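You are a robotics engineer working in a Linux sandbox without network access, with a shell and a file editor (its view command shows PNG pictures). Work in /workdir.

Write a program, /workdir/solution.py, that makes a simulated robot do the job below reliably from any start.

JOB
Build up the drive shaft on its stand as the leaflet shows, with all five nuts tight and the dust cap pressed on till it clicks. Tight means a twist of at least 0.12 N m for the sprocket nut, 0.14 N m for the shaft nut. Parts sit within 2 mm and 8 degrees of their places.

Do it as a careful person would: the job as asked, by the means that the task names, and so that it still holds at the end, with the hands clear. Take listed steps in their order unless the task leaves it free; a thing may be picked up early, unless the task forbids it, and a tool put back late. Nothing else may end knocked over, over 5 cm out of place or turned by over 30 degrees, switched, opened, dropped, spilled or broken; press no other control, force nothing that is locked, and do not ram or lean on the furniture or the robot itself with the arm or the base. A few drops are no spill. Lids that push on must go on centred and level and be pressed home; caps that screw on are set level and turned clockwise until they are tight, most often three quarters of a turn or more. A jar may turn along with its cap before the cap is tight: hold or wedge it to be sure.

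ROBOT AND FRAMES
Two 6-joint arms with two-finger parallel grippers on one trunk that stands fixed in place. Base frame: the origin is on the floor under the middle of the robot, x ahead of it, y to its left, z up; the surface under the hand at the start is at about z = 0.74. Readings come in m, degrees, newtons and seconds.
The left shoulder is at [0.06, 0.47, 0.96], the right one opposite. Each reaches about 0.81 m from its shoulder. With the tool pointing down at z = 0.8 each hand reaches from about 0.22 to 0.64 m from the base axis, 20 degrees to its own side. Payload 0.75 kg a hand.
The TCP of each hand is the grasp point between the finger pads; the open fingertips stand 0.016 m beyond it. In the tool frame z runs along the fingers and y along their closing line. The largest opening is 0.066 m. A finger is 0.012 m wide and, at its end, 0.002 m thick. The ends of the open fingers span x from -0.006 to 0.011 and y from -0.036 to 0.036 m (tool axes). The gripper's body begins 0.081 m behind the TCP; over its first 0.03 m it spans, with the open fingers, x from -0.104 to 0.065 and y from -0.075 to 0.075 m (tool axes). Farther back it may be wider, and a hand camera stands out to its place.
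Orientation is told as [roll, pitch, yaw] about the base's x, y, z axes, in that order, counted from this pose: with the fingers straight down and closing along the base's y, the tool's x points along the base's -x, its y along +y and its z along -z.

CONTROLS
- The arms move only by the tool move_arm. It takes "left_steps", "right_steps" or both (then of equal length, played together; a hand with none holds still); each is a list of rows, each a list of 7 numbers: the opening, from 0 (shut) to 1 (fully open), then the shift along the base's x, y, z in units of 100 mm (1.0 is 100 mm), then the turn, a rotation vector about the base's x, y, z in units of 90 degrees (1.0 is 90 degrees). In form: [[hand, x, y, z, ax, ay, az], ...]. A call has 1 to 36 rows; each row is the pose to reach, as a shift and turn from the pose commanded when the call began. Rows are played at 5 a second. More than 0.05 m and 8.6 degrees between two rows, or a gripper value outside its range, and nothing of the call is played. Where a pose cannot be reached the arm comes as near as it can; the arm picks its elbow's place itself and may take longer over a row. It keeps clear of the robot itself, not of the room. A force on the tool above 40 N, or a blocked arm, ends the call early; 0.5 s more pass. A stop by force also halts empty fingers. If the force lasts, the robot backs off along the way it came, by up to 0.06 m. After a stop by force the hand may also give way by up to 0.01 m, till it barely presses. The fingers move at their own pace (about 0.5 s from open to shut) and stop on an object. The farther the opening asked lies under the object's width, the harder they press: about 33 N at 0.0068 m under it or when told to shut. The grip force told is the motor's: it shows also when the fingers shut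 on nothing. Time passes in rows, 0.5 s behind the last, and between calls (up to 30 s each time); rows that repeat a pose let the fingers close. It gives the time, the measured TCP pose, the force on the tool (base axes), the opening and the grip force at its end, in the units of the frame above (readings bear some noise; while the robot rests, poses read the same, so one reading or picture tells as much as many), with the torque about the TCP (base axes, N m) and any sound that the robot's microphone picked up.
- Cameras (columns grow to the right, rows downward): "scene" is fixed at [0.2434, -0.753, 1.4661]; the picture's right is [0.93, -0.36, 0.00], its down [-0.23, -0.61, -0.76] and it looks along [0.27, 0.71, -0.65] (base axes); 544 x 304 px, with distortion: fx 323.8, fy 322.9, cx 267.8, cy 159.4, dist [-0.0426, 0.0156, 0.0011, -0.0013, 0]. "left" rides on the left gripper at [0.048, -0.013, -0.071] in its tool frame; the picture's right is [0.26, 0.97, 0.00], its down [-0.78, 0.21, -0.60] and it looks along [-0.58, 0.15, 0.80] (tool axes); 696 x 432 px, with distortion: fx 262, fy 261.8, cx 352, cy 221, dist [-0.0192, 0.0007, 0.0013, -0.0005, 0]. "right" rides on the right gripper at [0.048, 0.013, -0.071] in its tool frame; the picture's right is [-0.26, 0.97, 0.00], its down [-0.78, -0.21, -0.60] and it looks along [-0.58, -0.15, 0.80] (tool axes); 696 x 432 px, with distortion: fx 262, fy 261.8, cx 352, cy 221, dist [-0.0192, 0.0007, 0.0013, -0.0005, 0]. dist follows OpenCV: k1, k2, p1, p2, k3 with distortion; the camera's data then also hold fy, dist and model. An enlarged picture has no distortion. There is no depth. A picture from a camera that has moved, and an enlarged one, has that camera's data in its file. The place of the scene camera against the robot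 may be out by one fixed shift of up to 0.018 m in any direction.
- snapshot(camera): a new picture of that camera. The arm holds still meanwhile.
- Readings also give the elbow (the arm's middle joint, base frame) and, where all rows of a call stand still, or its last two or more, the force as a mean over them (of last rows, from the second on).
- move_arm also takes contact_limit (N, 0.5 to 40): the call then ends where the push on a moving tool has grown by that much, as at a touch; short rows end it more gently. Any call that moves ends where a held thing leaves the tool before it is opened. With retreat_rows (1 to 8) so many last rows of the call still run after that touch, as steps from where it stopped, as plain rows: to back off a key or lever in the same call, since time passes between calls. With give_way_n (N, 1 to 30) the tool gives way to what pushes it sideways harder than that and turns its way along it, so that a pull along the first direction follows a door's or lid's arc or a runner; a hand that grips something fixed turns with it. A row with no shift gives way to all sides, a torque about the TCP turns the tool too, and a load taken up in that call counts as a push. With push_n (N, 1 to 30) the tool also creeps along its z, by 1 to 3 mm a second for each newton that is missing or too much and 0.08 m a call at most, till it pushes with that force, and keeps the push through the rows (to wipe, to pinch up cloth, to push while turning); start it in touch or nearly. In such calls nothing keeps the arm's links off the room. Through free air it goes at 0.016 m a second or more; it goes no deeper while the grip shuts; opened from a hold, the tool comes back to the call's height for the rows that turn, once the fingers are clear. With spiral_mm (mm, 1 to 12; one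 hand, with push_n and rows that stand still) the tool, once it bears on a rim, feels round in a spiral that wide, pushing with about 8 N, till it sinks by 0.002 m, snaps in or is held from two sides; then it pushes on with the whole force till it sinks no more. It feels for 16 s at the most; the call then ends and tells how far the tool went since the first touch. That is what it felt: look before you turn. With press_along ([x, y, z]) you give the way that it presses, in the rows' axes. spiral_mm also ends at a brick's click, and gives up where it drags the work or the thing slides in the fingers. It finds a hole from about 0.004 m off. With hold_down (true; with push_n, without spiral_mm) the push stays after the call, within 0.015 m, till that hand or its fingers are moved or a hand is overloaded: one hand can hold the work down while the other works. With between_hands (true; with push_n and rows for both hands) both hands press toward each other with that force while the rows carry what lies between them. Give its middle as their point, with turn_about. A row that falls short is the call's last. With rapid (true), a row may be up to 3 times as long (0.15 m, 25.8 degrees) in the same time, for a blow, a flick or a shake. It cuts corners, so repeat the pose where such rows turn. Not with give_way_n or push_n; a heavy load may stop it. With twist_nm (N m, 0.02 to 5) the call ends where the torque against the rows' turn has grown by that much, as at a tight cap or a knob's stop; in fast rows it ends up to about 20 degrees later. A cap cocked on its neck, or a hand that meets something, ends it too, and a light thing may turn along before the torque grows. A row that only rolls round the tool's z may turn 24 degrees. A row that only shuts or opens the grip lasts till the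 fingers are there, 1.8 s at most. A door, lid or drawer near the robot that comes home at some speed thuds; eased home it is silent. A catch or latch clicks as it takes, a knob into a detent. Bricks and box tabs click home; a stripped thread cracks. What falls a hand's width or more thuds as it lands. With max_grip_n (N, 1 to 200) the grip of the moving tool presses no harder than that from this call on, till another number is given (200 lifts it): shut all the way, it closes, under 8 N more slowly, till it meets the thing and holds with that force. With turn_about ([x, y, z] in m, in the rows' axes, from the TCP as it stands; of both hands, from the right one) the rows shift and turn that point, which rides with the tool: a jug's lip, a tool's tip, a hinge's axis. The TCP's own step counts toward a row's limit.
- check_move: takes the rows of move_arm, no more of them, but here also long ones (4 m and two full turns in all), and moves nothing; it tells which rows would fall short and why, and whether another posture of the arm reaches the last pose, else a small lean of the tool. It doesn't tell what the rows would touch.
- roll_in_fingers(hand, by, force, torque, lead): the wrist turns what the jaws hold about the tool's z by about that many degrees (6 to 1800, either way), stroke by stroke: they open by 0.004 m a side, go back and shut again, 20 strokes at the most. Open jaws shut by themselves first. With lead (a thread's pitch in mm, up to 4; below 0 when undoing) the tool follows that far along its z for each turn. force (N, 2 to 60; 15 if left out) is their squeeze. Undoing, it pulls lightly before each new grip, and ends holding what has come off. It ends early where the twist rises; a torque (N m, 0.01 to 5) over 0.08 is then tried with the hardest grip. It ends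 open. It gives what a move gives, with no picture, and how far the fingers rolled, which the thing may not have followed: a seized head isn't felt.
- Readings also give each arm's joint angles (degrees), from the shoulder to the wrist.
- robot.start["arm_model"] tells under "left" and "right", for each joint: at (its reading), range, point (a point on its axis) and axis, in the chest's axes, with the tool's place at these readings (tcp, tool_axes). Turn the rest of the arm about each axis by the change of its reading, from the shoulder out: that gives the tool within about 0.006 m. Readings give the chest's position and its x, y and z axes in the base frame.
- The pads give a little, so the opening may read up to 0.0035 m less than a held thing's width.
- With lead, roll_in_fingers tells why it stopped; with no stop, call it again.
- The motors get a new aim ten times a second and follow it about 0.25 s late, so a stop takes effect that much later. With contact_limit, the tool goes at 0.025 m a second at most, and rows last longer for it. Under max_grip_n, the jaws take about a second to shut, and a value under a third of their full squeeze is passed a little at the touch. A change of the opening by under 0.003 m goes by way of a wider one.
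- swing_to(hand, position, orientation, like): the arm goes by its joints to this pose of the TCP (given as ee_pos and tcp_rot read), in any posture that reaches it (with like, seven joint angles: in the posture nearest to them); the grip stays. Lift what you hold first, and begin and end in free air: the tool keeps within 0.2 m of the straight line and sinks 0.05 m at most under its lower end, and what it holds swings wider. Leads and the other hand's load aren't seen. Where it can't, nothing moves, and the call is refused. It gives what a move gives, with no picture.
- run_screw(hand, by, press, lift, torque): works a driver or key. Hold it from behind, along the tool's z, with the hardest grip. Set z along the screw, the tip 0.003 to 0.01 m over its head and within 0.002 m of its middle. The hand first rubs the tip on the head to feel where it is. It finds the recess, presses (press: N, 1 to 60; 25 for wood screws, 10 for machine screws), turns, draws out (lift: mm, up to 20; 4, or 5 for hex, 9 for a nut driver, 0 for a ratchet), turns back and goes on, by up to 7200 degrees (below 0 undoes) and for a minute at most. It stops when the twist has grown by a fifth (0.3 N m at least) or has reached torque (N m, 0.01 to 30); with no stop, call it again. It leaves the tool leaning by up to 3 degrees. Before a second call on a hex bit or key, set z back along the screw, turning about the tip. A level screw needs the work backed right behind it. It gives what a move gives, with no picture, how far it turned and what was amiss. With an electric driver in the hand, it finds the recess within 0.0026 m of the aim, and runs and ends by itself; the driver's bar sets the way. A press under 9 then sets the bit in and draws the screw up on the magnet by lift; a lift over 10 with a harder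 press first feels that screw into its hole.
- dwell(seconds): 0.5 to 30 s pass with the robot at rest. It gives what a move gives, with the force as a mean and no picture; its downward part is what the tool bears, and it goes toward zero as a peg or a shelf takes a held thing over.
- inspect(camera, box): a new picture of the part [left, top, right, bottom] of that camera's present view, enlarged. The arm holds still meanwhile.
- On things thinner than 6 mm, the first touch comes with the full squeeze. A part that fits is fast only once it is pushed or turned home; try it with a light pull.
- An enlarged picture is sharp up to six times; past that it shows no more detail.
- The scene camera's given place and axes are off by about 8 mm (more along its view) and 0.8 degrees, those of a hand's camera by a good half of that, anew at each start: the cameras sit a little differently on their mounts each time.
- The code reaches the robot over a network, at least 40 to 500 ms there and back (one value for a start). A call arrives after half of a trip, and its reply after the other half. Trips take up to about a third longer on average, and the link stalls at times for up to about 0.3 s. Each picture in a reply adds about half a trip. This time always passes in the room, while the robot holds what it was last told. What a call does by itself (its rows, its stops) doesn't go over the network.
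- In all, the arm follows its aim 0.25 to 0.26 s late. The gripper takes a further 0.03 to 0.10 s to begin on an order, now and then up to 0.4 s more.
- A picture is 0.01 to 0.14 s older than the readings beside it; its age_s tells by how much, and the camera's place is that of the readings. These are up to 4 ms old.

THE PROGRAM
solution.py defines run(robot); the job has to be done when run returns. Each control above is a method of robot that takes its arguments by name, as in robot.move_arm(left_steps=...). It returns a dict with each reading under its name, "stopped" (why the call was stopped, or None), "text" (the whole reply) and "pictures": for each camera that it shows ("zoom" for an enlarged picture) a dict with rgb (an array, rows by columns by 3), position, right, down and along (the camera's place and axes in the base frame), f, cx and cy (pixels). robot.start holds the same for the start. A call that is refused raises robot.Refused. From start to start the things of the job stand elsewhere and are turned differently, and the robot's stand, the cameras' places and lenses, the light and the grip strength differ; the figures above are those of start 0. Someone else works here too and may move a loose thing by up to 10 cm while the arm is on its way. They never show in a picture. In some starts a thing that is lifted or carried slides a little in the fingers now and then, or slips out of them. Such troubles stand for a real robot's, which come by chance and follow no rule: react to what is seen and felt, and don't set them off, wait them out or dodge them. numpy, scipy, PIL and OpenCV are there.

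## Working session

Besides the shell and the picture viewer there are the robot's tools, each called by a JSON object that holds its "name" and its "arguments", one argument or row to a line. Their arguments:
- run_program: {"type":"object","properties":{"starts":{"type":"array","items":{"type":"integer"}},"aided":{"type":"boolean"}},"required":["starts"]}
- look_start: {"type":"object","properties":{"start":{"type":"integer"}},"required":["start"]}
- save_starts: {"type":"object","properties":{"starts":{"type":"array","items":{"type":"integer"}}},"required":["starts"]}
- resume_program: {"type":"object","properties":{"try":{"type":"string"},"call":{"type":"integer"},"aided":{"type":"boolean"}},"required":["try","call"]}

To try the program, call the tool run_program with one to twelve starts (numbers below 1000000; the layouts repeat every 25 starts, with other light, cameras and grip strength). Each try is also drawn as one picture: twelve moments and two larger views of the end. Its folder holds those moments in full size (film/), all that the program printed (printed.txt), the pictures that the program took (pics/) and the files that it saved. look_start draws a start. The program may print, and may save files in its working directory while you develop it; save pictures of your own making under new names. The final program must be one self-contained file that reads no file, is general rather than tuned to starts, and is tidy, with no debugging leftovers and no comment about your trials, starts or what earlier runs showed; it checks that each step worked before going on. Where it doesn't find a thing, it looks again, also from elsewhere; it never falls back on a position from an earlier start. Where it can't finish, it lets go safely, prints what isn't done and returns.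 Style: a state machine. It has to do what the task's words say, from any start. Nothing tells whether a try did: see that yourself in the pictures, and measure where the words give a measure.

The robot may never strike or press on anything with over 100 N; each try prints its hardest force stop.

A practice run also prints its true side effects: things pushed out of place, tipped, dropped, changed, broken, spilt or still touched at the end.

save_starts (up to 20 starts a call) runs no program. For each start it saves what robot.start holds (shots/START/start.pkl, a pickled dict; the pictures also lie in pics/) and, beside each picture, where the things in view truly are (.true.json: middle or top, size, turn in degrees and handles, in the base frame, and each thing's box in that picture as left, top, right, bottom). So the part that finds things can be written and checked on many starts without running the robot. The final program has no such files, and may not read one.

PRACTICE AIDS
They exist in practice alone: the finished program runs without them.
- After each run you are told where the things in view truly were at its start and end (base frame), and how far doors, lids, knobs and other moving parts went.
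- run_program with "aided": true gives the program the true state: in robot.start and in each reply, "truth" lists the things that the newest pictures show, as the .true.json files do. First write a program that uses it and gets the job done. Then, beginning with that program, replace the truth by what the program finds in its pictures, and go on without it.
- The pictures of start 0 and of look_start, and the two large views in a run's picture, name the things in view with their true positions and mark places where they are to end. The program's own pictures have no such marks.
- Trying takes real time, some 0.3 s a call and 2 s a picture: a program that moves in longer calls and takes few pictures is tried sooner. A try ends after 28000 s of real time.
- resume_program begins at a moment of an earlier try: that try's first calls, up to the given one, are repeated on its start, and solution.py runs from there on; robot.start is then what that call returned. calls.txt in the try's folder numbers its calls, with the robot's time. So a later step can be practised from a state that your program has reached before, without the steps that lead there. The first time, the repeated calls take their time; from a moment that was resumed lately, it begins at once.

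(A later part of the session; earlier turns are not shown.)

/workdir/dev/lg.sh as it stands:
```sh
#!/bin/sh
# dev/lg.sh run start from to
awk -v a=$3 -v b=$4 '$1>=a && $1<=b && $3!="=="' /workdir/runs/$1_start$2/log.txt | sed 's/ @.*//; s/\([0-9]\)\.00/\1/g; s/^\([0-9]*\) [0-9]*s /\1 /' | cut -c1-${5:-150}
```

View /tmp/m.png

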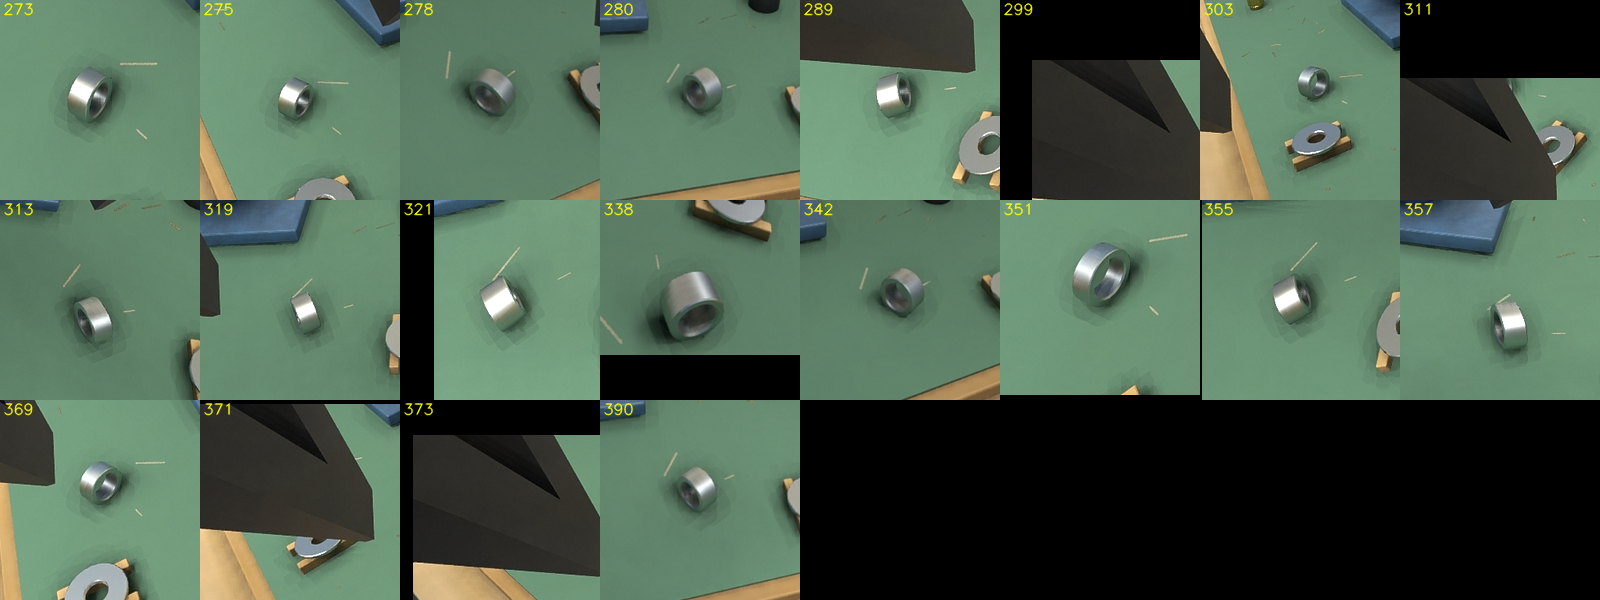

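```bash
cd /workdir; sed -n 75,126p src/j_plan.py; sed -n 183,288p src/j_plan.py; cat dev/t9.py | head -40
```

```text
class Take:
    """One way to take a part: the hand goes to approach in the part's frame, and then holds it with grip.

    The two differ where the part is thought of upside down, or where the closing fingers swing it round.
    """

    def __init__(self, arm, part, frame, grip, width, spare):
        self.arm, self.part, self.approach, self.grip, self.width = arm, part, frame @ grip, grip, width
        self.gaps = (width + 2 * spare, width + 5 * MM)
        self.lean = math.atan2(-grip[2, 0], -grip[2, 2])

    @property
    def hand(self):
        return self.part.T @ self.approach

    def crowding(self, space, lenient=False):
        cost = 0.0
        for by in (0, 8 * MM, 20 * MM, APPROACH):
            if cost < math.inf:
                cost = max(cost, crowding(space, self.arm, drawn_back(self.hand, by), self.gaps, lenient))
        return cost


def takes(cell, part, leans, skews=(0,), lenient=False):
    """The ways to take a part that the arms can reach, with these leans against its axis: (cost, take).

    With a skew the fingers meet the part askew by that angle, and swing it round as they close.
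    """
    kind, found = part.kind, []
    ends = [T for T in (part.T, turned_over(kind, part.T))[:1 + kind.reversible] if T[2, 2] > -0.4] or [part.T]
    for end, skew, azimuth in itertools.product(ends, np.array(skews) * DEG, np.arange(0, 360, 5 if lenient else 10) * DEG):
        T = turned_about(end, part.centre, skew * (UP if part.lying else end[:3, :3] @ along(azimuth)))
        width = (kind.width_at(azimuth) + 10 * MM * math.sin(abs(skew))) / math.cos(skew)
        lifts = kind.lifts + (0 if part.lying else kind.width / 2 * math.sin(abs(skew)))
        for lean in np.array(leans) * DEG:
            hand = T @ grip_pose(kind.floor, azimuth, lean)
            for arm in cell.arms.values() if hand[2, 2] < -0.55 and abs(hand[2, 1]) < 0.65 else ():
                cost = strain_along(arm, [hand, drawn_back(hand)], lenient)
                if cost < math.inf:
                    cost += 2 * hand[2, 1] ** 2 + math.sin(lean) ** 6 + 1.5 * (hand[2, 0] > 0) + 6 * (width / kind.width - 1)
                    cost += 2 * sum(norm(difference(hand, other)[3:]) < 16 * DEG for other in part.shunned)
                    found += [(cost + lift / (4 * MM) + (spare < 5 * MM),
                               Take(arm, part, inv(part.T) @ T, grip_pose(kind.floor + lift, azimuth, lean), width, spare))
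                              for lift in lifts for spare in (5.5 * MM, 3 * MM)]
    return found


def hub_under(cell, kind):
    """The hub on whose turn the place of such a part depends, if there is one."""
    return cell.mounted(DISC_HUB if kind is DISC else SPROCKET_HUB)


def usable_takes(cell, part, space, count=6, lenient=False):
    """Ways to take a part at all: the best few of each arm that differ in their lean, as (cost, take)."""
    upright = part.T[2, 2] > 0.4 or part.kind.reversible and not part.lying
    leans = np.arange(-80, 81, 2.5 if lenient else 5) if upright else range(-180, 180, 5)
    skews = (0, -14, 14, -28, 28) if part.lying else (0, -7, 7, -14, 14) if lenient else (0,)
    options, chosen = takes(cell, part, leans, skews, lenient), []
    for arm in cell.arms.values():
        mine = [option for option in options if option[1].arm is arm]
        for _ in range(count):
            cost, take = cheapest(mine, lambda take: take.crowding(space, lenient), 4000 if lenient else 1500)
            if take is None:
                break
            chosen.append((cost, take))
            mine = [option for option in mine if abs(option[1].lean - take.lean) > 12 * DEG]
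    return sorted(chosen, key=lambda option: option[0])


def free_spots(cell, part, giver, seat):
    """Places on the mat with room for the part, handy for the giving arm and one that reaches the seat."""
    things = [each for each in cell.parts if each is not part and not each.mounted]
    taker = min(SIDES, key=lambda hand: norm(seat.T[:3, 3] - shoulder(hand)))
    spots, chosen, radius = [], [], part.kind.radius
    for x, y in itertools.product(np.arange(-0.2, 0.06, 0.01), np.arange(-0.32, 0.33, 0.01)):
        spot, beside = carry(cell.board, [x, y, 0]), np.abs(carry(inv(cell.stand.T) @ cell.board, [x, y, 0]))
        room = min([max(beside[0] - 0.06, beside[1] - 0.075)]
                   + [norm((each.centre - spot)[:2]) - each.kind.radius for each in things]) - radius
        if room > 0.012 and board_edge(x, y)[0] < -0.008 - 0.7 * radius:
            reach = [norm((spot - shoulder(hand))[:2]) for hand in (giver.hand, taker)]
            spots.append((sum((abs(each - 0.54) / 0.07) ** 2 for each in reach) + max(0, 0.05 - room) / 0.012, spot))
    for cost, spot in sorted(spots, key=lambda each: each[0]):
        if len(chosen) < 10 and all(norm(spot - other) > 0.035 for _, other in chosen):
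            chosen.append((0.25 * cost, spot))
    return chosen


def set_downs(kind, grip, lying):
    """How a part held with this grip can be put down at the origin: cost, its pose when let go, its pose at rest."""
    def grounded(R):
        return pose(R, -R @ kind.middle[:3, 3] * [1, 1, 0] - (kind.skin @ R[2]).min() * UP)

    hinge = unit(grip[:3, 1] * [1, 1, 0])
    rests = [turn(side * math.pi / 2 * hinge) for side in (-1, 1)] if lying else [np.eye(3)]
    tilts = (0, 10, -10, 16, -16) if kind.tall else (0, 10, -10, 20, -20, 28, -28)
    return [((tilt / 13) ** 2, grounded(turn(tilt * DEG * hinge) @ R), grounded(R)) for R in rests for tilt in tilts]


def stagings(space, take, spot, lying):
    """The best way to put the part down at a spot with this take: (cost, (pose when let go, pose at rest))."""
    options = []
    for cost, loose, rest in set_downs(take.part.kind, take.grip, lying):
        for spin in np.arange(0, 360, 15) * DEG if (loose @ take.grip)[2, 2] < -0.55 else ():
            place = pose(turn_z(spin), spot)
            hand = place @ loose @ take.grip
            options.append((cost + strain_along(take.arm, [hand, drawn_back(hand)]), (place @ loose, place @ rest)))
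    for _ in range(3):
        cost, poses = cheapest(options, lambda poses: crowding(space, take.arm, poses[0] @ take.grip, take.gaps), 60)
        if poses is None:
            return
        yield cost, poses
        options = [each for each in options if norm(difference(each[1][1], poses[1])[3:]) > 25 * DEG]


def staged_plan(cell, part, seat, may_lie=True, lenient=False):
    """A way to put a part down on the mat so that it can go on from there: (cost, take, let go, at rest)."""
    usable, was, beside = usable_takes(cell, part, cell.space(), 6, lenient), part.T, cell.space(without=part)
    spots = {arm: free_spots(cell, part, arm, seat) for arm in cell.arms.values()}
    best = NO_PLAN
    for lying in (False, True)[:1 + (may_lie and part.kind.tall and was[2, 2] < 0.4)]:
        options = [(cost + more + effort, take, poses) for cost, take in usable for more, spot in spots[take.arm]
                   for effort, poses in stagings(beside, take, spot, lying)]
        tried = []
        for cost, take, (loose, rest) in sorted(options, key=lambda option: option[0]):
            if cost + DETOUR + 1.5 > best[0] or len(tried) >= (5 if best[1] else 24):
                break
            if all(norm(difference(rest, T) * np.r_[[1.0] * 3, [0.03 * (lying or bool(part.kind.period))] * 3]) > 0.01
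                   for T in tried):
                tried.append(rest)
                part.T = rest
                onward = direct_plan(cell, part, seat)[0]
                if lying and onward > 6:
                    onward = min(onward, staged_plan(cell, part, seat, False)[0])
                part.T = was
                best = min(best, (cost + DETOUR + onward, take, loose, rest), key=lambda plan: plan[0])
        if best[0] < 9:
            break
    return best if best[1] or lenient or not may_lie else staged_plan(cell, part, seat, lenient=True)


def moving_aside(cell, part):
    """A plan that puts a part which is needed later on a handy place."""
    return staged_plan(cell, part, Seat(cell, *next(step for step in LEAFLET if step[0] is part.kind)))


def shadowed(cell, part):
    """Whether the finished shaft would keep the hands from a loose part."""
    stack = [each for kind, height, *stud in LEAFLET if not stud
             for each in obstacles_of(kind.shape, shifted(cell.stand.T, height * MM * UP))]
    return norm(part.centre - cell.stand.point(0)) < 0.22 and not any(
        cost < 4 for cost, _ in usable_takes(cell, part, Space(cell.fixtures() + stack), 1))


def plan_step(cell, seat):
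    """What to take next: (cost, take, and the part's poses on the mat if it is to be put down there).

    That is mostly the seat's own part; it is another one if that is in the way, or would soon be out of reach.
    """
exec(open('/workdir/dev/data.py').read())
def found_cell(s):
    c=lowered(restore(None,f'/workdir/runs/029_start{s}/survey.pkl'))
    c.parts=[Part(KINDS[n],levelled(c,KINDS[n],shifted(T,-.0011*UP))) for n,T in pickle.load(open(f'/workdir/dev/found{s}.pkl','rb'))]
    for a in c.arms.values(): a.held=None; a.q=a.joints_for(own_side(a,*PARKING))
    return c
def play(c,verbose=3.5):
  t0=time.time(); ns=0
  for step in LEAFLET:
    t=time.time(); msg=''; k=step[0]; staged=0
    for n in range(7):
      seat=Seat(c,*step); cost,tk,loose,rest=plan_step(c,seat)
      if tk is None: break
      p=tk.part
      msg+=f' <{p.kind.name[-9:] if p.kind is not k else ""}{p.centre[:2]} {math.acos(min(1,p.T[2,2]))/DEG:.0f}>'
      if rest is None: break
      ns+=1; staged=1; msg+=f' staged({cost:.1f},{tk.arm.hand[0]},lean {tk.lean/DEG:.0f},{rest[:2,3].round(2)},tilt {math.acos(min(1,loose[2,2]))/DEG:.0f})'; p.T=rest
    if tk is None or rest is not None:
      p=[p for p in c.parts if p.kind is k and not p.mounted][0]; p0=p.T; msg+=f' FAIL {p.centre} {math.acos(min(1,p.T[2,2]))/DEG:.0f}'; p.T=seat.T; cost=99
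    else:
      o=seat.best(tk.arm,tk.grip); H=o[1]@tk.grip; p.T=o[1]
      msg+=f' cost {cost:.1f}/{o[0]:.1f} {tk.arm.hand[0]} lean {tk.lean/DEG:.0f} facing {(heading(H[:,1])-math.pi/2)/DEG:.0f} drop {o[2]*1e3:.0f}'
    p.mounted=True
    if k in THREADS:
      sc,S=plan_strokes(c,p,seat.final); cost=max(cost,sc-1)
      msg+=f' | strokes {sc:.1f} '+(f'{S.arm.hand[0]} lean {S.lean/DEG:.0f} span {S.span/DEG:.0f} lift {(S.lowest-seat.final)*1e3:.0f}' if S else 'FAIL')
      p.T=shifted(p.T,(seat.final-p.T[2,3])*UP)
    if cost>verbose or staged and verbose<9: print(f'  {k.name[:12]:12s}{time.time()-t:4.0f}s',msg,flush=True)
  print('  total',round(time.time()-t0),'s, staged',ns,flush=True)
def moved(c,x,y):
  S=pose(None,[x,y,MAT_TOP]); D=S@inv(c.stand.T); c.stand.T=c.board=S
  for p in c.parts: p.T=D@p.T
  for a in c.arms.values(): a.model=ArmModel(a.hand); a.q=a.joints_for(own_side(a,*PARKING))
if __name__=='__main__':
 for arg in sys.argv[1:]:
  s,*at=arg.split(','); c=found_cell(int(s))
  if at: moved(c,*map(float,at))
  print('start',s,c.stand.T[:3,3],flush=True); play(c,9 if at else 3.5)
```

```bash
cd /workdir; for x in "81 340 362" "85 224 246" "86 163 185"; do echo "# $x"; dev/lg.sh 033 $x 130 | grep -v stack; done; grep -c "left the tool" runs/0[23]*/log.txt | grep -v ":0"; grep -H "HEARD" runs/033*/log.txt | grep -v "snap" | cut -c1-100 | head -20
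```

```text
# 81 340 362
343 seen 0.58 [-0.2 -0.3 0.0 0.0 0.0 0.0] err[-3.9 -1.7 0.5] tilt 0/0 yaw-1
344 over [1.1 -0.5 1.1 -0.1 -0.0 -0.1]
345 down [-0.3 -0.3 1.6 0.1 -0.1 0.1] [1.7 0.7 2.0]
346 settled [-0.8 -0.8 0.1 -0.1 0.0 0.2]
347 closed 44.90 24.30 [-0.3 -0.5 0.0 0.1 0.0 0.3]
348 TROUBLE Trouble the chain sprocket has slipped from the fingers
354 found chain sprocket 0.61 [541.8 -348.3 758.5] 0
354 plan chain sprocket 0.28 right 35 [541.8 -348.3 758.5] None
356 seen 0.60 [-0.8 0.1 0.0 0.0 0.0 -0.0] err[-3.3 -2.2 0.5] tilt 0/0 yaw-1
357 over [0.7 2.3 1.5 -0.1 -0.6 -0.0]
360 down [-0.1 -0.1 1.9 -0.2 0.4 -0.0] [-4.9 -2.7 3.3]
# 85 224 246
224 mounted 0.67 [0.4 0.1 -0.7 -0.1 -0.0 0.0] 85.25 err[0.4 0.1 -0.7] tilt 0/180
224 plan ball bearing 0.63 left 30 [298.6 257.5 757.0] None
226 seen 0.75 [1.5 -0.3 0.0 0.0 0.0 -0.0] err[3.5 1.9 0.0] tilt 0/0
227 over [-1.7 1.8 -1.1 0.2 0.8 0.2]
229 down [3.2 -1.2 3.0 -0.2 -0.6 -0.3] [-1.7 0.9 3.2]
230 settled [1.6 -0.4 1.0 -0.1 0.1 -0.3]
231 closed 39 33.30 [1.4 -0.1 0.9 0.0 0.2 -0.3]
232 TROUBLE Trouble the ball bearing has slipped from the fingers
237 found ball bearing 0.65 [302.3 255.9 757.0] 0
237 plan ball bearing 0.62 left 30 [302.3 255.9 757.0] None
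240 seen 0.75 [1.4 0.5 0.0 0.0 0.0 -0.0] err[3.1 2.1 0.0] tilt 0/0
241 over [0.3 -0.2 -0.1 -0.1 0.1 -0.0]
242 down [-0.7 -0.1 0.4 -0.3 -0.0 -0.4] [1.8 -0.4 2.4]
242 settled [-0.7 -0.1 0.4 -0.3 -0.0 -0.4]
243 closed 39 32.90 [-0.6 0.6 -0.0 0.0 0.2 0.1]
245 hold 0.73 [-0.3 0.1 0.4 -0.2 0.4 0.1] 39 err[3.3 1.4 -0.0] tilt 1/1
245 carry 0.02
# 86 163 185
164 seen 0.55 [-0.5 0.1 0.0 0.0 0.0 -0.2] err[-2.5 1.2 0.5] tilt 0/0 yaw+0
165 over [-1.0 -0.3 0.8 0.3 0.0 -0.2]
166 down [1.7 -0.6 1.8 -0.0 -0.6 0.0] [-3.0 0.7 2.5]
169 settled [1.3 -0.3 0.9 0.3 -0.3 -0.3]
170 closed 44.90 28.10 [1.0 0.5 0.8 0.3 -0.2 -0.1]
171 TROUBLE Trouble the brake disc has slipped from the fingers
177 found brake disc 0.61 [567.8 328.5 758.5] 0
177 plan brake disc 0.49 left 40 [567.8 328.5 758.5] None
179 seen 0.56 [-0.5 0.8 0.0 0.0 0.0 -0.2] err[-2.3 1.0 0.5] tilt 0/0 yaw+0
180 over [-0.1 -0.4 -0.4 0.1 -0.0 -0.3]
181 down [1.1 -0.2 3.3 0.1 -0.2 -0.0] [-5.5 1.7 3.4]
183 settled [0.7 -0.5 0.8 0.2 0.1 -0.1]
184 closed 45 28.10 [0.8 -0.0 0.8 0.2 0.2 -0.1]
runs/030_start54/log.txt:4
runs/033_start77/log.txt:2
runs/033_start79/log.txt:22
runs/033_start80/log.txt:4
```

```bash
cd /workdir; ls runs | sed 's/_start.*//' | uniq -c | tail -8 | tr '\n' ' '; echo; for f in runs/03[0-3]*/log.txt; do awk -v f=$f '/ closed /{c=$2; cn=$1} /== (carry|align|mount|stage|screw|pick) /{st=$4; ts=$2} /slipped|STOPPED.*left the tool/{ if (st!="screw") print f, $1, $2, "closed", cn, c, "state", st, ts, $3,$6,$7}' $f; done | grep -v "TROUBLE.*was" | cut -c6-; echo; for f in runs/03[0-3]*/log.txt; do awk -v f=$f '/ hold /{k++; s=$0; sub(/.*hold [0-9.]* \[/,"",s); sub(/\].*/,"",s); split(s,a," "); m=sqrt(a[1]^2+a[2]^2+a[3]^2); r=sqrt(a[4]^2+a[5]^2+a[6]^2); if (last=="hold" && (m>1.5||r>3) && $4>0.4) print f,$1,$2,t0,$4,s; last="hold"}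 / closed /{last="closed"; t0=$2}' $f; done | cut -c6- | head -30
```

```text
      1 027       1 028      12 029      10 030       6 031       1 032      12 033       1 034 
030_start54/log.txt 168 293s closed 165 288s state stage 290s STOPPED row 9
030_start54/log.txt 181 314s closed 178 309s state carry 311s STOPPED row 9
030_start54/log.txt 249 396s closed 197 342s state align 396s TROUBLE clamp plate
033_start77/log.txt 271 495s closed 268 489s state carry 491s STOPPED row 17
033_start80/log.txt 708 1602s closed 696 1581s state mount 1591s STOPPED row 5
033_start81/log.txt 348 617s closed 347 615s state pick 610s TROUBLE chain sprocket
033_start85/log.txt 232 419s closed 231 417s state pick 411s TROUBLE ball bearing
033_start86/log.txt 171 330s closed 170 329s state pick 321s TROUBLE brake disc

030_start50/log.txt 128 206s 184s 0.67 0.3 -0.1 -0.5 1.0 6.0 -0.8
030_start50/log.txt 214 334s 314s 0.62 0.9 -0.3 -1.4 0.3 15.6 -0.4
030_start50/log.txt 260 405s 367s 0.71 0.1 -0.0 -0.7 0.2 6.3 -0.2
030_start51/log.txt 74 132s 126s 0.59 0.3 0.6 2.1 0.3 3.8 -0.2
030_start51/log.txt 118 206s 194s 0.64 -0.1 0.0 0.2 -7.6 0.3 -8.6
030_start51/log.txt 224 380s 355s 0.53 2.0 0.2 -4.7 -0.9 17.8 1.1
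030_start52/log.txt 86 153s 133s 0.61 0.2 0.1 -0.8 -1.1 14.0 1.8
030_start52/log.txt 102 178s 133s 0.68 0.2 -0.0 -0.1 -0.2 12.5 0.6
030_start52/log.txt 127 222s 216s 0.65 1.4 -0.1 1.5 -0.1 0.0 0.1
030_start52/log.txt 320 517s 485s 0.64 1.1 -0.1 -3.0 -0.2 14.3 0.0
030_start52/log.txt 728 1289s 1281s 0.58 0.6 0.0 -1.2 -5.2 2.5 -5.5
030_start52/log.txt 732 1294s 1281s 0.64 -0.2 -0.1 0.6 -5.9 -0.1 -4.5
030_start55/log.txt 160 240s 165s 0.63 0.1 0.0 -0.6 -0.2 6.4 0.2
030_start55/log.txt 173 255s 165s 0.65 -0.1 -0.0 -0.6 -0.4 6.2 0.3
030_start55/log.txt 223 320s 299s 0.64 0.2 -0.0 -0.6 -0.4 5.5 0.3
030_start55/log.txt 233 332s 299s 0.64 0.2 0.0 -0.8 0.1 9.2 -0.2
030_start55/log.txt 244 345s 299s 0.63 -0.1 -0.0 -0.3 -0.2 3.9 0.2
030_start55/log.txt 260 368s 299s 0.59 0.4 -0.3 0.1 0.3 6.5 -0.5
030_start55/log.txt 298 432s 423s 0.48 3.4 0.2 4.9 -1.6 1.1 -1.8
030_start55/log.txt 342 498s 469s 0.62 1.0 -0.0 -1.2 2.7 4.3 3.4
030_start55/log.txt 364 525s 469s 0.65 2.8 -0.1 1.7 1.1 6.2 0.5
030_start55/log.txt 417 600s 469s 0.59 0.0 -0.1 -0.5 0.1 4.6 -0.2
030_start55/log.txt 491 714s 675s 0.61 1.2 -0.1 -1.0 3.5 2.9 3.7
030_start56/log.txt 238 371s 341s 0.68 1.3 0.1 -6.1 0.0 5.4 0.0
030_start56/log.txt 276 417s 394s 0.66 0.9 -0.0 -5.2 0.4 15.2 -0.4
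030_start57/log.txt 227 376s 353s 0.57 0.2 -0.0 -0.2 0.6 4.5 -0.4
030_start57/log.txt 239 391s 353s 0.55 0.3 0.0 -0.4 1.2 10.2 -0.8
030_start57/log.txt 354 566s 552s 0.50 -2.4 -2.2 9.7 0.6 1.2 -0.1
030_start57/log.txt 358 570s 552s 0.51 -0.5 0.0 1.9 0.7 0.0 0.1
030_start57/log.txt 687 1177s 1171s 0.59 0.1 0.0 -0.0 -8.2 -0.2 -7.0
```

```bash
cd /workdir; ls; ls dev src; wc -l src/*; cat dev/mk.sh; cat dev/wrap.py
```

```text
__pycache__
dev
mont.py
pics
runs
shots
solution.py
src
start0
dev:
a1.py
a2.py
a3.py
a4.py
base.py
base0.py
calib.py
crop.py
data.py
ed.py
env.py
found25.pkl
found26.pkl
found27.pkl
found29.pkl
found30.pkl
found31.pkl
found32.pkl
found33.pkl
found34.pkl
found35.pkl
found36.pkl
gcal.py
lab.py
lg.sh
m7.py
mk.sh
mock.py
mon.sh
p34.py
plot.py
src030
src033
t1.py
t10.py
t11.py
t12.py
t13.py
t14.py
t15.py
t16.py
t17.py
t18.py
t19.py
t20.py
t21.py
t9.py
tools.py
truthparts.py
wrap.py
x1.py
x10.py
x11.py
x12.py
x13.py
x14.py
x15.py
x16.py
x17.py
x18.py
x2.py
x3.py
x4.py
x5.py
x6.py
x7.py
x8.py
x9.py

src:
a_geom.py
b_model.py
c_parts.py
d_fit.py
e_kin.py
f_arm.py
g_stand.py
h_space.py
i_cell.py
j_plan.py
l_survey.py
m_find.py
n_hands.py
o_mount.py
p_screw.py
z_job.py
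   103 src/a_geom.py
   174 src/b_model.py
   137 src/c_parts.py
   234 src/d_fit.py
   110 src/e_kin.py
   278 src/f_arm.py
    89 src/g_stand.py
   151 src/h_space.py
   181 src/i_cell.py
   350 src/j_plan.py
    59 src/l_survey.py
   216 src/m_find.py
   114 src/n_hands.py
   222 src/o_mount.py
   139 src/p_screw.py
   256 src/z_job.py
  2813 total
#!/bin/sh
# dev/mk.sh [extra files]: with extras a dev build, without them the final program
cd /workdir
if [ $# -gt 0 ]; then cat src/[a-z]_*.py "$@" > solution.py; else cat src/[a-z]_*.py | grep -v '# dev$' > solution.py; fi
python3 -m py_compile solution.py


# ---- dev hooks
import pickle, time, os, io, traceback, resource
np.set_printoptions(precision=1,suppress=True,linewidth=200)
U=np.array([1e3,1e3,1e3,57.3,57.3,57.3])
class Dev: n=0; t=0.0; truth=None; true_stand=None; log=None; t0=time.time(); job=None; shown=0; views=[]
def fmt(a):
    if isinstance(a,(float,np.floating)): return '%.2f'%a
    if isinstance(a,np.ndarray): return '['+' '.join('%.1f'%x for x in a.ravel())+']'
    return str(a)
def note(*args):
    if Dev.log is None: Dev.log=open('log.txt','w')
    Dev.log.write('%d %.0fs '%(Dev.n,Dev.t)+' '.join(fmt(a) for a in args)+'\n'); Dev.log.flush()
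class Spy:
    def __init__(s,robot): s.r=robot; s.start=robot.start; s.Refused=robot.Refused; s.see(robot.start)
    def see(s,r):
        Dev.t=r.get('time_s',Dev.t); t=r.get('truth')
        if t is not None: Dev.truth=t['things'] if isinstance(t,dict) else t
    def __getattr__(s,name):
        def call(**k):
            Dev.n+=1
            r=getattr(s.r,name)(**k); s.see(r)
            if r.get('heard'): note('HEARD',r['heard'])
            if r.get('stopped'): note('STOPPED',r['stopped'])
            return r
        return call
def judge(cell,kind,T):
    if not Dev.truth or Dev.true_stand is None: return ''
    c=(T@kind.middle)[:3,3]-cell.board[:3,3]+Dev.true_stand
    ts=[t for t in Dev.truth if t['name']==kind.name]
    if not ts: return 'no-truth'
    t=min(ts,key=lambda t:norm(np.array(t['centre'])-c)); tilt=math.acos(min(1,abs(T[2,2])))/DEG
    yaw='' if not kind.period or t['tilt']>45 else ' yaw%+.0f'%(wrap(heading(T[:,0])-(t['yaw']+(90 if 'hub' in kind.name or 'nut' in kind.name else 0))*DEG,kind.period)/DEG)
    return 'err'+fmt((c-t['centre'])*1e3)+' tilt %.0f/%d'%(tilt,t['tilt'])+yaw
def pack(v,**k):
    p={x:y for x,y in v.picture.items() if x!='rgb'}
    return dict(hand=v.arm.hand,q=v.q,T=v.frame.T,mount=v.offset,gap=v.arm.gap,pic=p,n=Dev.n,**k)
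def show(tag,view,kind,T,score):
    c=Dev.job.cell
    with open('views.pkl','ab') as f: pickle.dump(pack(view,tag=tag,kind=kind.name,found=T,score=score,stand=c.stand.T,board=c.board,held=view.arm.held and c.parts.index(view.arm.held),hold=view.arm.hold,parts=[(p.kind.name,p.T,p.mounted) for p in c.parts],truth=Dev.truth),f)
    if score<0.45 and Dev.shown<40:
        Dev.shown+=1; im=view.rgb.copy(); b=Body(kind.shape,Frame(T))
        for p in visible_edges(view,b,[b])[1]: cv2.circle(im,tuple(int(round(x*16)) for x in p),14,(255,0,255),-1,cv2.LINE_AA,4)
        cv2.imwrite('o_%04d_%s.jpg'%(Dev.n,tag),im[...,::-1])
class Pick(pickle.Pickler):
    def persistent_id(s,o):
        if isinstance(o,Spy): return ('robot',)
        if isinstance(o,Kind): return ('kind',o.name)
        if isinstance(o,type) and globals().get(o.__name__) is o: return ('class',o.__name__)
        if isinstance(o,type) and o.__name__=='Refused': return ('refused',)
        if isinstance(o,BaseException): return ('none',)
        if isinstance(o,np.ndarray) and o.ndim==3 and o.dtype==np.uint8: return ('rgb',o.shape)
def unpick(data,robot):
    class Un(pickle.Unpickler):
        def persistent_load(s,p):
            if p[0]=='kind': return next(st[0] for st in LEAFLET if st[0].name==p[1])
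            return robot if p[0]=='robot' else globals()[p[1]] if p[0]=='class' else getattr(robot,'Refused',Trouble) if p[0]=='refused' else np.zeros(p[1],np.uint8) if p[0]=='rgb' else None
    return Un(io.BytesIO(data)).load()
def records(path):
    out=[]
    with open(path,'rb') as f:
        while f.peek(1): out.append(pickle.load(f))
    return out
def enter(job,state):
    Dev.job=job
    if Dev.t>LIMIT: raise RuntimeError('dev time limit')
    note('==',state.__name__,job.done,'real %.0f cpu %.0f rss %d'%(time.time()-Dev.t0,time.process_time(),resource.getrusage(0).ru_maxrss//1024))
    if state.__name__ in ('plan','pick','carry','screw','align','check','mount','preview'):
        known=job.seat and job.seat.known
        if job.seat: job.seat.known={}
        b=io.BytesIO(); Pick(b).dump(job)
        if job.seat: job.seat.known=known
        with open('states.pkl','ab') as f: pickle.dump((Dev.n,state.__name__,job.done,Dev.true_stand,b.getvalue()),f)
def blame(trouble):
    note('TROUBLE',type(trouble).__name__,trouble,'@',' '.join('%s:%d'%(f.name,f.lineno) for f in traceback.extract_tb(trouble.__traceback__)[1:]))
RESUME=None; UNTIL=None; LIMIT=2300
def run(robot):
    robot=Spy(robot)
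    try:
        if RESUME:
            Dev.n,name,_,Dev.true_stand,data=[r for r in records(RESUME[0]+'/states.pkl') if r[:2]==RESUME[1:]][0]
            job=unpick(data,robot); job.calibrate=getattr(job,name)
        else:
            w=[t['centre'] for t in Dev.truth or [] if 'washer' in t['name']]
            Dev.true_stand=np.array([w[0][0]+.16,w[0][1]+.17,.751]) if w else None
            job=Job(robot)
        if UNTIL:
            plan=job.plan; job.plan=functools.wraps(plan)(lambda: None if job.done>=UNTIL else plan()); Pick.persistent_id=(lambda old: lambda s,o: ('none',) if getattr(o,'__wrapped__',None) else old(s,o))(Pick.persistent_id)
        job.run()
    except Exception:
        note('CRASH',traceback.format_exc()); print('CRASH',traceback.format_exc()[-400:])
    note('END real %.0f cpu %.0f'%(time.time()-Dev.t0,time.process_time()))
```

```bash
cd /workdir; cat src/p_screw.py; cat src/z_job.py
```

```text
# ----------------------------------------------------------------------------
# Running a nut down. It is tight when, twice in a row, it resists the jaws
# ----------------------------------------------------------------------------

WRENCH_SQUEEZE, WEDGED, DOWN = 24.0, 1.0 * MM, 1.5 * MM
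RISING, TIGHT, STIFF = 0.08, 0.18, 0.25


class Wrench:
    """A hand that turns one nut stroke by stroke."""

    def __init__(self, cell, nut, final):
        self.cell, self.nut, self.final, self.pitch = cell, nut, final, THREADS[nut.kind]
        self.strokes = plan_strokes(cell, nut, final)[1]
        if self.strokes is None:
            raise Trouble(f"no arm can turn the {nut.kind.name}")
        self.arm, self.span = self.strokes.arm, self.strokes.span
        self.wide = nut.kind.width + 12 * MM
        self.shut = nut.kind.width - 6.8 * MM * WRENCH_SQUEEZE / self.arm.strength
        self.at, self.frictions, self.twists = self.span / 2, [], [0.0]
        note("wrench", self.arm.hand, self.strokes.lean / DEG, self.span / DEG, (self.strokes.lowest - final) * 1e3, self.strokes.ahead * 1e3, self.shut * 1e3)  # dev

    def hand(self, turned):
        return self.strokes.hand(turned, self.nut.T[2, 3])

    def turns_left(self):
        return (self.nut.T[2, 3] - self.final) / self.pitch

    def come_near(self):
        self.cell.travel(self.arm, withdrawn(self.hand(self.at), 0.6 * APPROACH), self.wide)
        self.look()
        if not self.arm.descend(self.hand(self.at)):
            raise Trouble(f"the jaws do not get down beside the {self.nut.kind.name}")

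    def look(self):
        self.arm.set_gap(self.wide)
        measure_mounted(self.cell, self.arm, self.nut, (-2, 2, -4, 4))
        self.strokes.axis = self.nut.centre

    def square(self):
        """How far into a stroke the jaws are square to the nut's flats."""
        return (self.strokes.azimuth - heading(self.nut.T[:, 0]) - 30 * DEG + 4 * DEG) % (60 * DEG) - 4 * DEG

    def swing_back(self, to):
        """Opens the jaws, takes them back along the stroke and sees to it that they stand true there."""
        arm, turns = self.arm, self.at + (to - self.at) * eased(abs(to - self.at) / (20 * DEG))
        arm.follow([arm.joints_for(self.hand(turned)) for turned in turns], False, gap=self.wide, rapid=True)
        self.at = to
        note("back", to / DEG, difference(arm.T, self.hand(to)) * U)  # dev
        if norm((arm.T - self.hand(to))[:3, 3]) > 10 * MM:
            raise Trouble(f"a finger has caught beside the {self.nut.kind.name}")
        arm.learn()
        arm.settle(self.hand(to), (1.8, 2.5, 1.5), 1.2 * DEG)

    def swing_on(self, to, rapid=False):
        """Turns the nut; in a rapid stroke the jaws close first."""
        path = []
        for turned in self.at + (to - self.at) * eased((to - self.at) / ((24 if rapid else 12) * DEG)):
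            sunk = min(self.pitch * (turned - self.at) / (2 * math.pi), max(self.nut.T[2, 3] - self.final, 0))
            self.nut.T = shifted(self.nut.T, -sunk * UP) @ pose(turn_z(self.at - turned))
            self.at = turned
            path.append(self.arm.joints_for(self.hand(turned)))
        self.arm.follow(path, False, gap=self.shut if rapid else None, rapid=rapid)

    def on_nut(self):
        return self.nut.kind.width - 2.2 * MM < self.arm.gap < self.nut.kind.width_at(0.0) + WEDGED

    def spin_down(self, turns):
        """Quick strokes, for no more than so many turns and while the jaws meet the nut squarely."""
        arm, left, start = self.arm, 2 * math.pi * turns, self.square()
        while left >= self.span - start:
            self.swing_back(start)
            self.swing_on(self.span, rapid=True)
            note("spin", left / DEG, arm.gap * 1e3, arm.squeeze, arm.torque[2], difference(arm.T, self.hand(self.at))[:3] * 1e3)  # dev
            if not self.on_nut() or arm.gap > self.nut.kind.width + WEDGED:
                return
            self.frictions.append((self.at, arm.torque[2]))
            left, start = left - (self.span - start), 0.0

    def twist(self):
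        """The torque on the nut: what is read beyond the joints' friction, which earlier strokes have shown."""
        turned, torques = np.array(self.frictions).T
        here = torques[np.abs(turned - self.at) < 8 * DEG]
        return self.arm.torque[2] - max(np.median(torques), here.min() if len(here) else 0.0)

    def tighten(self):
        """Short steps for about a turn, while the jaws meet the nut squarely; tells whether it resisted them."""
        arm, turned, start, widest = self.arm, 0.0, self.square(), math.inf
        while turned < 2 * math.pi:
            self.swing_back(start)
            arm.set_gap(self.shut)
            note("grip", start / DEG, arm.gap * 1e3, arm.squeeze, arm.torque[2], difference(arm.T, self.hand(self.at))[:3] * 1e3)  # dev
            if not self.on_nut() or arm.gap > widest:
                break
            least, widest, readings = arm.gap, min(widest, arm.gap + 0.7 * MM), []
            self.frictions.append((-math.pi, max(-arm.torque[2], 0.05)))
            while self.at < self.span - DEG:
                step = (6 if self.nut.resisted or self.twists[-1] > RISING else 15) * DEG
                self.swing_on(self.at + step if self.at + 1.3 * step < self.span else self.span)
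                self.twists.append(self.twist())
                note("step", self.at / DEG, arm.gap * 1e3, arm.squeeze, arm.torque[2], self.twists[-1], difference(arm.T, self.hand(self.at))[:3] * 1e3)  # dev
                if self.twists[-1] > STIFF or arm.gap > least + WEDGED or not self.on_nut():
                    return True
                if turned + self.at - start > 35 * DEG:
                    self.nut.resisted.clear()
                least = min(least, arm.gap)
                readings.append((self.at, arm.torque[2]))
            self.frictions += readings
            turned, start = turned + self.span - start, 0.0
        return False


def screw_down(cell, nut, final):
    """Runs a started nut down and makes it tight."""
    wrench = Wrench(cell, nut, final)
    wrench.come_near()
    counted = wrench.turns_left()
    for _ in range(16):
        if nut.T[2, 3] > final + DOWN:
            nut.resisted.clear()
        if len(nut.resisted) >= (2 if max(nut.resisted, default=0) > TIGHT else 4):
            return back_off(wrench.arm)
        seen = wrench.turns_left()
        left = seen if seen > counted + 1 else min(seen, counted)
        if left > 1.05 and not nut.resisted:
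            wrench.spin_down(min(left - 0.6, 3.05))
        else:
            try:
                if wrench.tighten():
                    nut.resisted.append(max(wrench.twists[-4:]))
            except Stopped:
                nut.resisted.append(max(wrench.twists[-4:]))
                raise
        counted = wrench.turns_left() - seen + left
        wrench.look()
        note("round", np.array(nut.resisted) * 100, seen, counted, wrench.turns_left())  # dev
    raise Trouble(f"the {nut.kind.name} does not get tight")


# ----------------------------------------------------------------------------
# The state machine: each state does one thing, checks it and names the next
# ----------------------------------------------------------------------------

class Job:
    SETBACKS, SEARCHES, TRIES = 16, 5, 3

    def __init__(self, robot):
        self.cell, self.troubles = Cell(robot), (Trouble, robot.Refused, ValueError, np.linalg.LinAlgError)
        self.unready, self.ungauged = list(self.cell.arms.values()), list(self.cell.arms.values())
        self.done, self.setbacks, self.searches, self.trouble = 0, 0, 0, None
        self.last_seen, self.fallen = None, False
        self.seat = self.take = self.staging = self.target = self.previewer = self.released = None
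        self.tries = self.checks = self.looks = 0

    def run(self):
        state = self.calibrate
        while state:
            try:
                enter(self, state)  # dev
                state = state()
            except self.troubles as trouble:
                blame(trouble)  # dev
                self.trouble, self.setbacks = trouble, self.setbacks + 1
                state = self.recover if self.setbacks <= self.SETBACKS else self.finish

    @property
    def arm(self):
        return self.take.arm

    @property
    def part(self):
        return self.take.part

    def calibrate(self):
        """Measures the cameras' mounts and the arms' errors, and finds the stand."""
        while self.unready:
            ready_arm(self.unready[0])
            self.unready.pop(0)
        while self.ungauged:
            gauge_arm(self.cell, self.ungauged[0])
            self.ungauged.pop(0)
        return self.plan

    def search(self):
        """Looks for the parts whose places are not known: first near where one was lost, then all over the table."""
        cell, near, self.last_seen, self.searches = self.cell, self.last_seen, None, self.searches + 1
        spots = table_spots(cell) if near is None else table_spots(cell, near, 0.14)
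        find_parts(cell, survey(cell, spots, self.searches - 1), spots, self.fallen or self.searches > 2)
        return self.plan

    def plan(self):
        """Chooses the next part to take, and how."""
        cell, self.take = self.cell, None
        if self.done == len(LEAFLET):
            return self.finish
        self.seat, missing = Seat(cell, *LEAFLET[self.done]), cell.missing()
        at_hand = any(part.kind is self.seat.kind and not part.mounted for part in cell.parts)
        if missing and self.searches < (3 if at_hand else self.SEARCHES):
            return self.search
        if not at_hand:
            self.trouble = Trouble(f"no {self.seat.kind.name} is to be found")
            return self.finish
        cost, self.take, *poses = plan_step(cell, self.seat)
        if self.take is None:
            part = next(part for part in cell.parts if part.kind is self.seat.kind and not part.mounted)
            raise Lost(part, False) if self.setbacks % 2 == 0 else Trouble(f"no arm gets at the {part.kind.name}")
        self.staging, self.tries, self.checks = poses if poses[0] is not None else None, 0, 0
        note("plan", self.part.kind.name, cost, self.arm.hand, self.take.lean / DEG, self.part.centre * 1e3, self.staging and self.staging[1][:3, 3] * 1e3)  # dev
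        in_doubt = self.part.kind.wide or self.setbacks >= self.TRIES
        return self.preview if in_doubt and not self.staging and self.previewer is not self.arm else self.approach

    def preview(self):
        """Looks at the seat while the hand is empty and hides nothing."""
        cell, arm, grip = self.cell, self.arm, self.take.grip
        self.previewer = arm
        if self.setbacks >= self.TRIES:
            find_stand_again(cell, arm)
        seat = Seat(cell, *LEAFLET[self.done])
        cell.travel(arm, withdrawn(shifted(seat.best(arm, grip)[1] @ grip, seat.mouth * UP)), FULL_OPENING)
        sight_seat(cell, arm, seat, self.part)
        return self.approach

    def approach(self):
        """Goes over the part and makes sure that it lies as planned for."""
        self.looks += 1
        if confirm_take(self.cell, self.take):
            return self.pick
        if self.looks > 4:
            raise Trouble(f"the {self.part.kind.name} looks different each time")
        return self.plan

    def pick(self):
        self.looks = 0
        take_up(self.cell, self.take)
        return self.stage if self.staging else self.carry

    def stage(self):
        """Puts the part down on the mat, to be taken anew."""
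        poses, self.staging, self.previewer = self.staging, None, None
        put_down(self.cell, self.arm, self.seat, poses)
        return self.plan

    def carry(self):
        """Brings the part over its seat."""
        self.seat, self.tries = Seat(self.cell, *LEAFLET[self.done], lenient=True), self.tries + 1
        cost, self.target, _ = self.seat.best(self.arm, inv(self.arm.hold))
        note("carry", cost)  # dev
        if cost == math.inf or self.part.kind is not self.seat.kind or self.tries > self.TRIES:
            return self.stage
        self.cell.travel(self.arm, shifted(self.target @ inv(self.arm.hold), (self.seat.rise + HOVER) * UP))
        return self.align

    def align(self):
        """Looks at the part and its seat once more, and takes the part down as far as it has room."""
        cell, arm, part = self.cell, self.arm, self.part
        if not measure_hold(cell, arm):
            raise Trouble(f"the {part.kind.name} is not seen in the fingers")
        if not part.kind.wide and not sight_seat(cell, arm, self.seat, part) and part.kind is SPROCKET_NUT:
            raise Trouble("the sprocket is not seen in its place")
        self.seat = Seat(cell, *LEAFLET[self.done], lenient=True)
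        self.target = pose(self.target[:3, :3], self.seat.T[:3, 3])
        if self.seat.judge(arm, self.target @ inv(arm.hold))[0] == math.inf:
            raise Trouble(f"the {part.kind.name} has shifted in the fingers")
        bring_over(arm, self.seat, self.target)
        return self.mount

    def mount(self):
        """Slides the part onto its seat, starts its thread or presses it home, and lets go."""
        arm, part, seat = self.arm, self.part, self.seat
        arm.sounds.clear()
        goal = lower(arm, seat, self.target, seat.judge(arm, self.target @ inv(arm.hold))[1])
        part.T = self.released = pose((goal @ arm.hold)[:3, :3], seat.T[:3, 3])
        if part.kind in THREADS:
            start_thread(arm, seat, goal)
        elif part.kind is CAP:
            press_cap(arm, goal)
        part.mounted = True
        let_go(arm, part.kind)
        return self.check

    def check(self):
        """Looks whether the part sits on its seat; if it is not seen at once, from farther off and where it was let go."""
        cell, arm, part = self.cell, self.arm, self.part
        self.checks += 1
        if self.checks > 4:
            raise Lost(part, True)
        if self.checks > 2:
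            find_stand_again(cell, arm)
            self.seat = Seat(cell, *LEAFLET[self.done], lenient=True)
        if self.checks > 1 or cell.parked(arm):
            part.T = pose(part.T[:3, :3], [*self.seat.T[:2, 3], (self.seat.T if self.checks == 3 else self.released)[2, 3]])
            place = pose(self.target[:3, :3], part.T[:3, 3])
            cell.travel(arm, withdrawn(place @ inv(arm.hold), APPROACH + 8 * MM * self.checks))
        heights = np.arange(self.seat.final, self.seat.T[2, 3] + min(self.seat.rise + 2 * MM, 21 * MM), 3.4 * MM)
        measure_mounted(cell, arm, part, (heights - part.T[2, 3]) / MM)
        self.checks, self.released = 0, part.T
        high = part.T[2, 3] - self.seat.T[2, 3]
        if high > (2.5 if part.kind in THREADS else 1.9) * MM or part.kind is CAP and not clicked(arm):
            self.trouble, self.setbacks = Trouble(f"the {part.kind.name} does not reach its seat"), self.setbacks + 1
            return self.regrip if self.setbacks <= self.SETBACKS else self.finish
        return self.screw if part.kind in THREADS else self.advance

    def regrip(self):
        """Takes hold again of a part that has not reached its seat."""
        arm, part = self.arm, self.part
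        place = pose(self.target[:3, :3], part.T[:3, 3])
        hand = place @ self.take.grip
        self.cell.travel(arm, withdrawn(hand), part.kind.width + 9 * MM)
        close_on(arm, part, hand, inv(unspun(place, part.T) if self.seat.keyed else place) @ hand)
        self.tries = 0
        return self.mount

    def screw(self):
        try:
            screw_down(self.cell, self.part, self.seat.final)
        finally:
            self.released = self.part.T
        return self.advance

    def advance(self):
        """Books the step as done."""
        part, hub = self.part, self.seat.hub
        part.T = pose(turn_z(heading(part.T[:, 0])), [*part.T[:2, 3], self.seat.final])
        if hub and self.seat.keyed:
            hub.T = hub.T @ pose(turn_z(wrap(heading(part.T[:, 0]) - heading(hub.T[:, 0]), part.kind.period)))
        self.done, self.setbacks, self.searches, self.fallen, self.previewer = self.done + 1, 0, 0, False, None
        return self.plan

    def recover(self):
        """Gets the hands free after a trouble, and chooses where to go on."""
        cell, trouble = self.cell, self.trouble
        if self.ungauged:
            return self.calibrate
        if self.take and not self.part.mounted and not self.arm.held:
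            self.part.shunned.append(self.take.hand)
        for arm in cell.arms.values():
            if arm.held and not grips(arm, arm.held.kind):
                arm.held.T = arm.T @ arm.hold
                trouble, arm.held = Lost(arm.held, True), None
        if isinstance(trouble, Lost) and trouble.part in cell.parts:
            cell.parts.remove(trouble.part)
            cell.doubted.append(trouble.part)
            self.last_seen, self.fallen, self.searches, self.take = trouble.part.centre, trouble.fallen, 0, None
        for arm in cell.arms.values():
            held = arm.held
            get_clear(cell, arm)
            if held and held.mounted:
                self.released = held.T
        if self.take and self.arm.held:
            return self.carry
        return self.check if self.take and self.part.mounted else self.plan

    def finish(self):
        """Leaves nothing in the hands, draws both arms back and says what is left undone."""
        cell = self.cell
        for arm in sorted(cell.arms.values(), key=lambda arm: arm.held is None) if cell.board is not None else ():
            for attempt in range(4):
                try:
                    if attempt or self.done < len(LEAFLET):
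                        get_clear(cell, arm)
                    if arm.held:
                        put_down(cell, arm, self.seat) if attempt < 2 else leave_below(arm)
                    cell.park(arm)
                    break
                except self.troubles as trouble:
                    print(f"Trouble in clearing the {arm.hand} arm: {trouble}.")
        if self.done == len(LEAFLET):
            print("The drive shaft is built up, its five nuts are tight and the dust cap has clicked home.")
        else:
            print(f"Stopped, as {self.trouble}. Not done: {', '.join(step[0].name for step in LEAFLET[self.done:])}.")


def get_clear(cell, arm):
    """Lifts a held part off the stand or the mat, unless it sticks on the shaft; an empty hand opens and draws back."""
    if cell.parked(arm):
        return
    if arm.held:
        part, T = arm.held, arm.T @ arm.hold
        if norm((T[:3, 3] - cell.stand.point(0))[:2]) > 8 * MM:
            arm.move(shifted(arm.T, max(MAT_TOP + 0.04 - T[2, 3], 15 * MM) * UP), 0.01, learn=False)
        elif not lift_off(cell, arm):
            part.T, part.mounted = pose(T[:3, :3], cell.stand.point((arm.T @ arm.hold)[2, 3] - MAT_TOP)), True
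            let_go(arm, part.kind)
        return
    if arm.squeeze > 3:
        arm.move(arm.T, learn=False)
        arm.set_gap(arm.gap + 9 * MM)
    if min(cell.space().room(arm, arm.q, arm.gap)) < 0.02:
        back_off(arm)


def run(robot):
    Job(robot).run()
```

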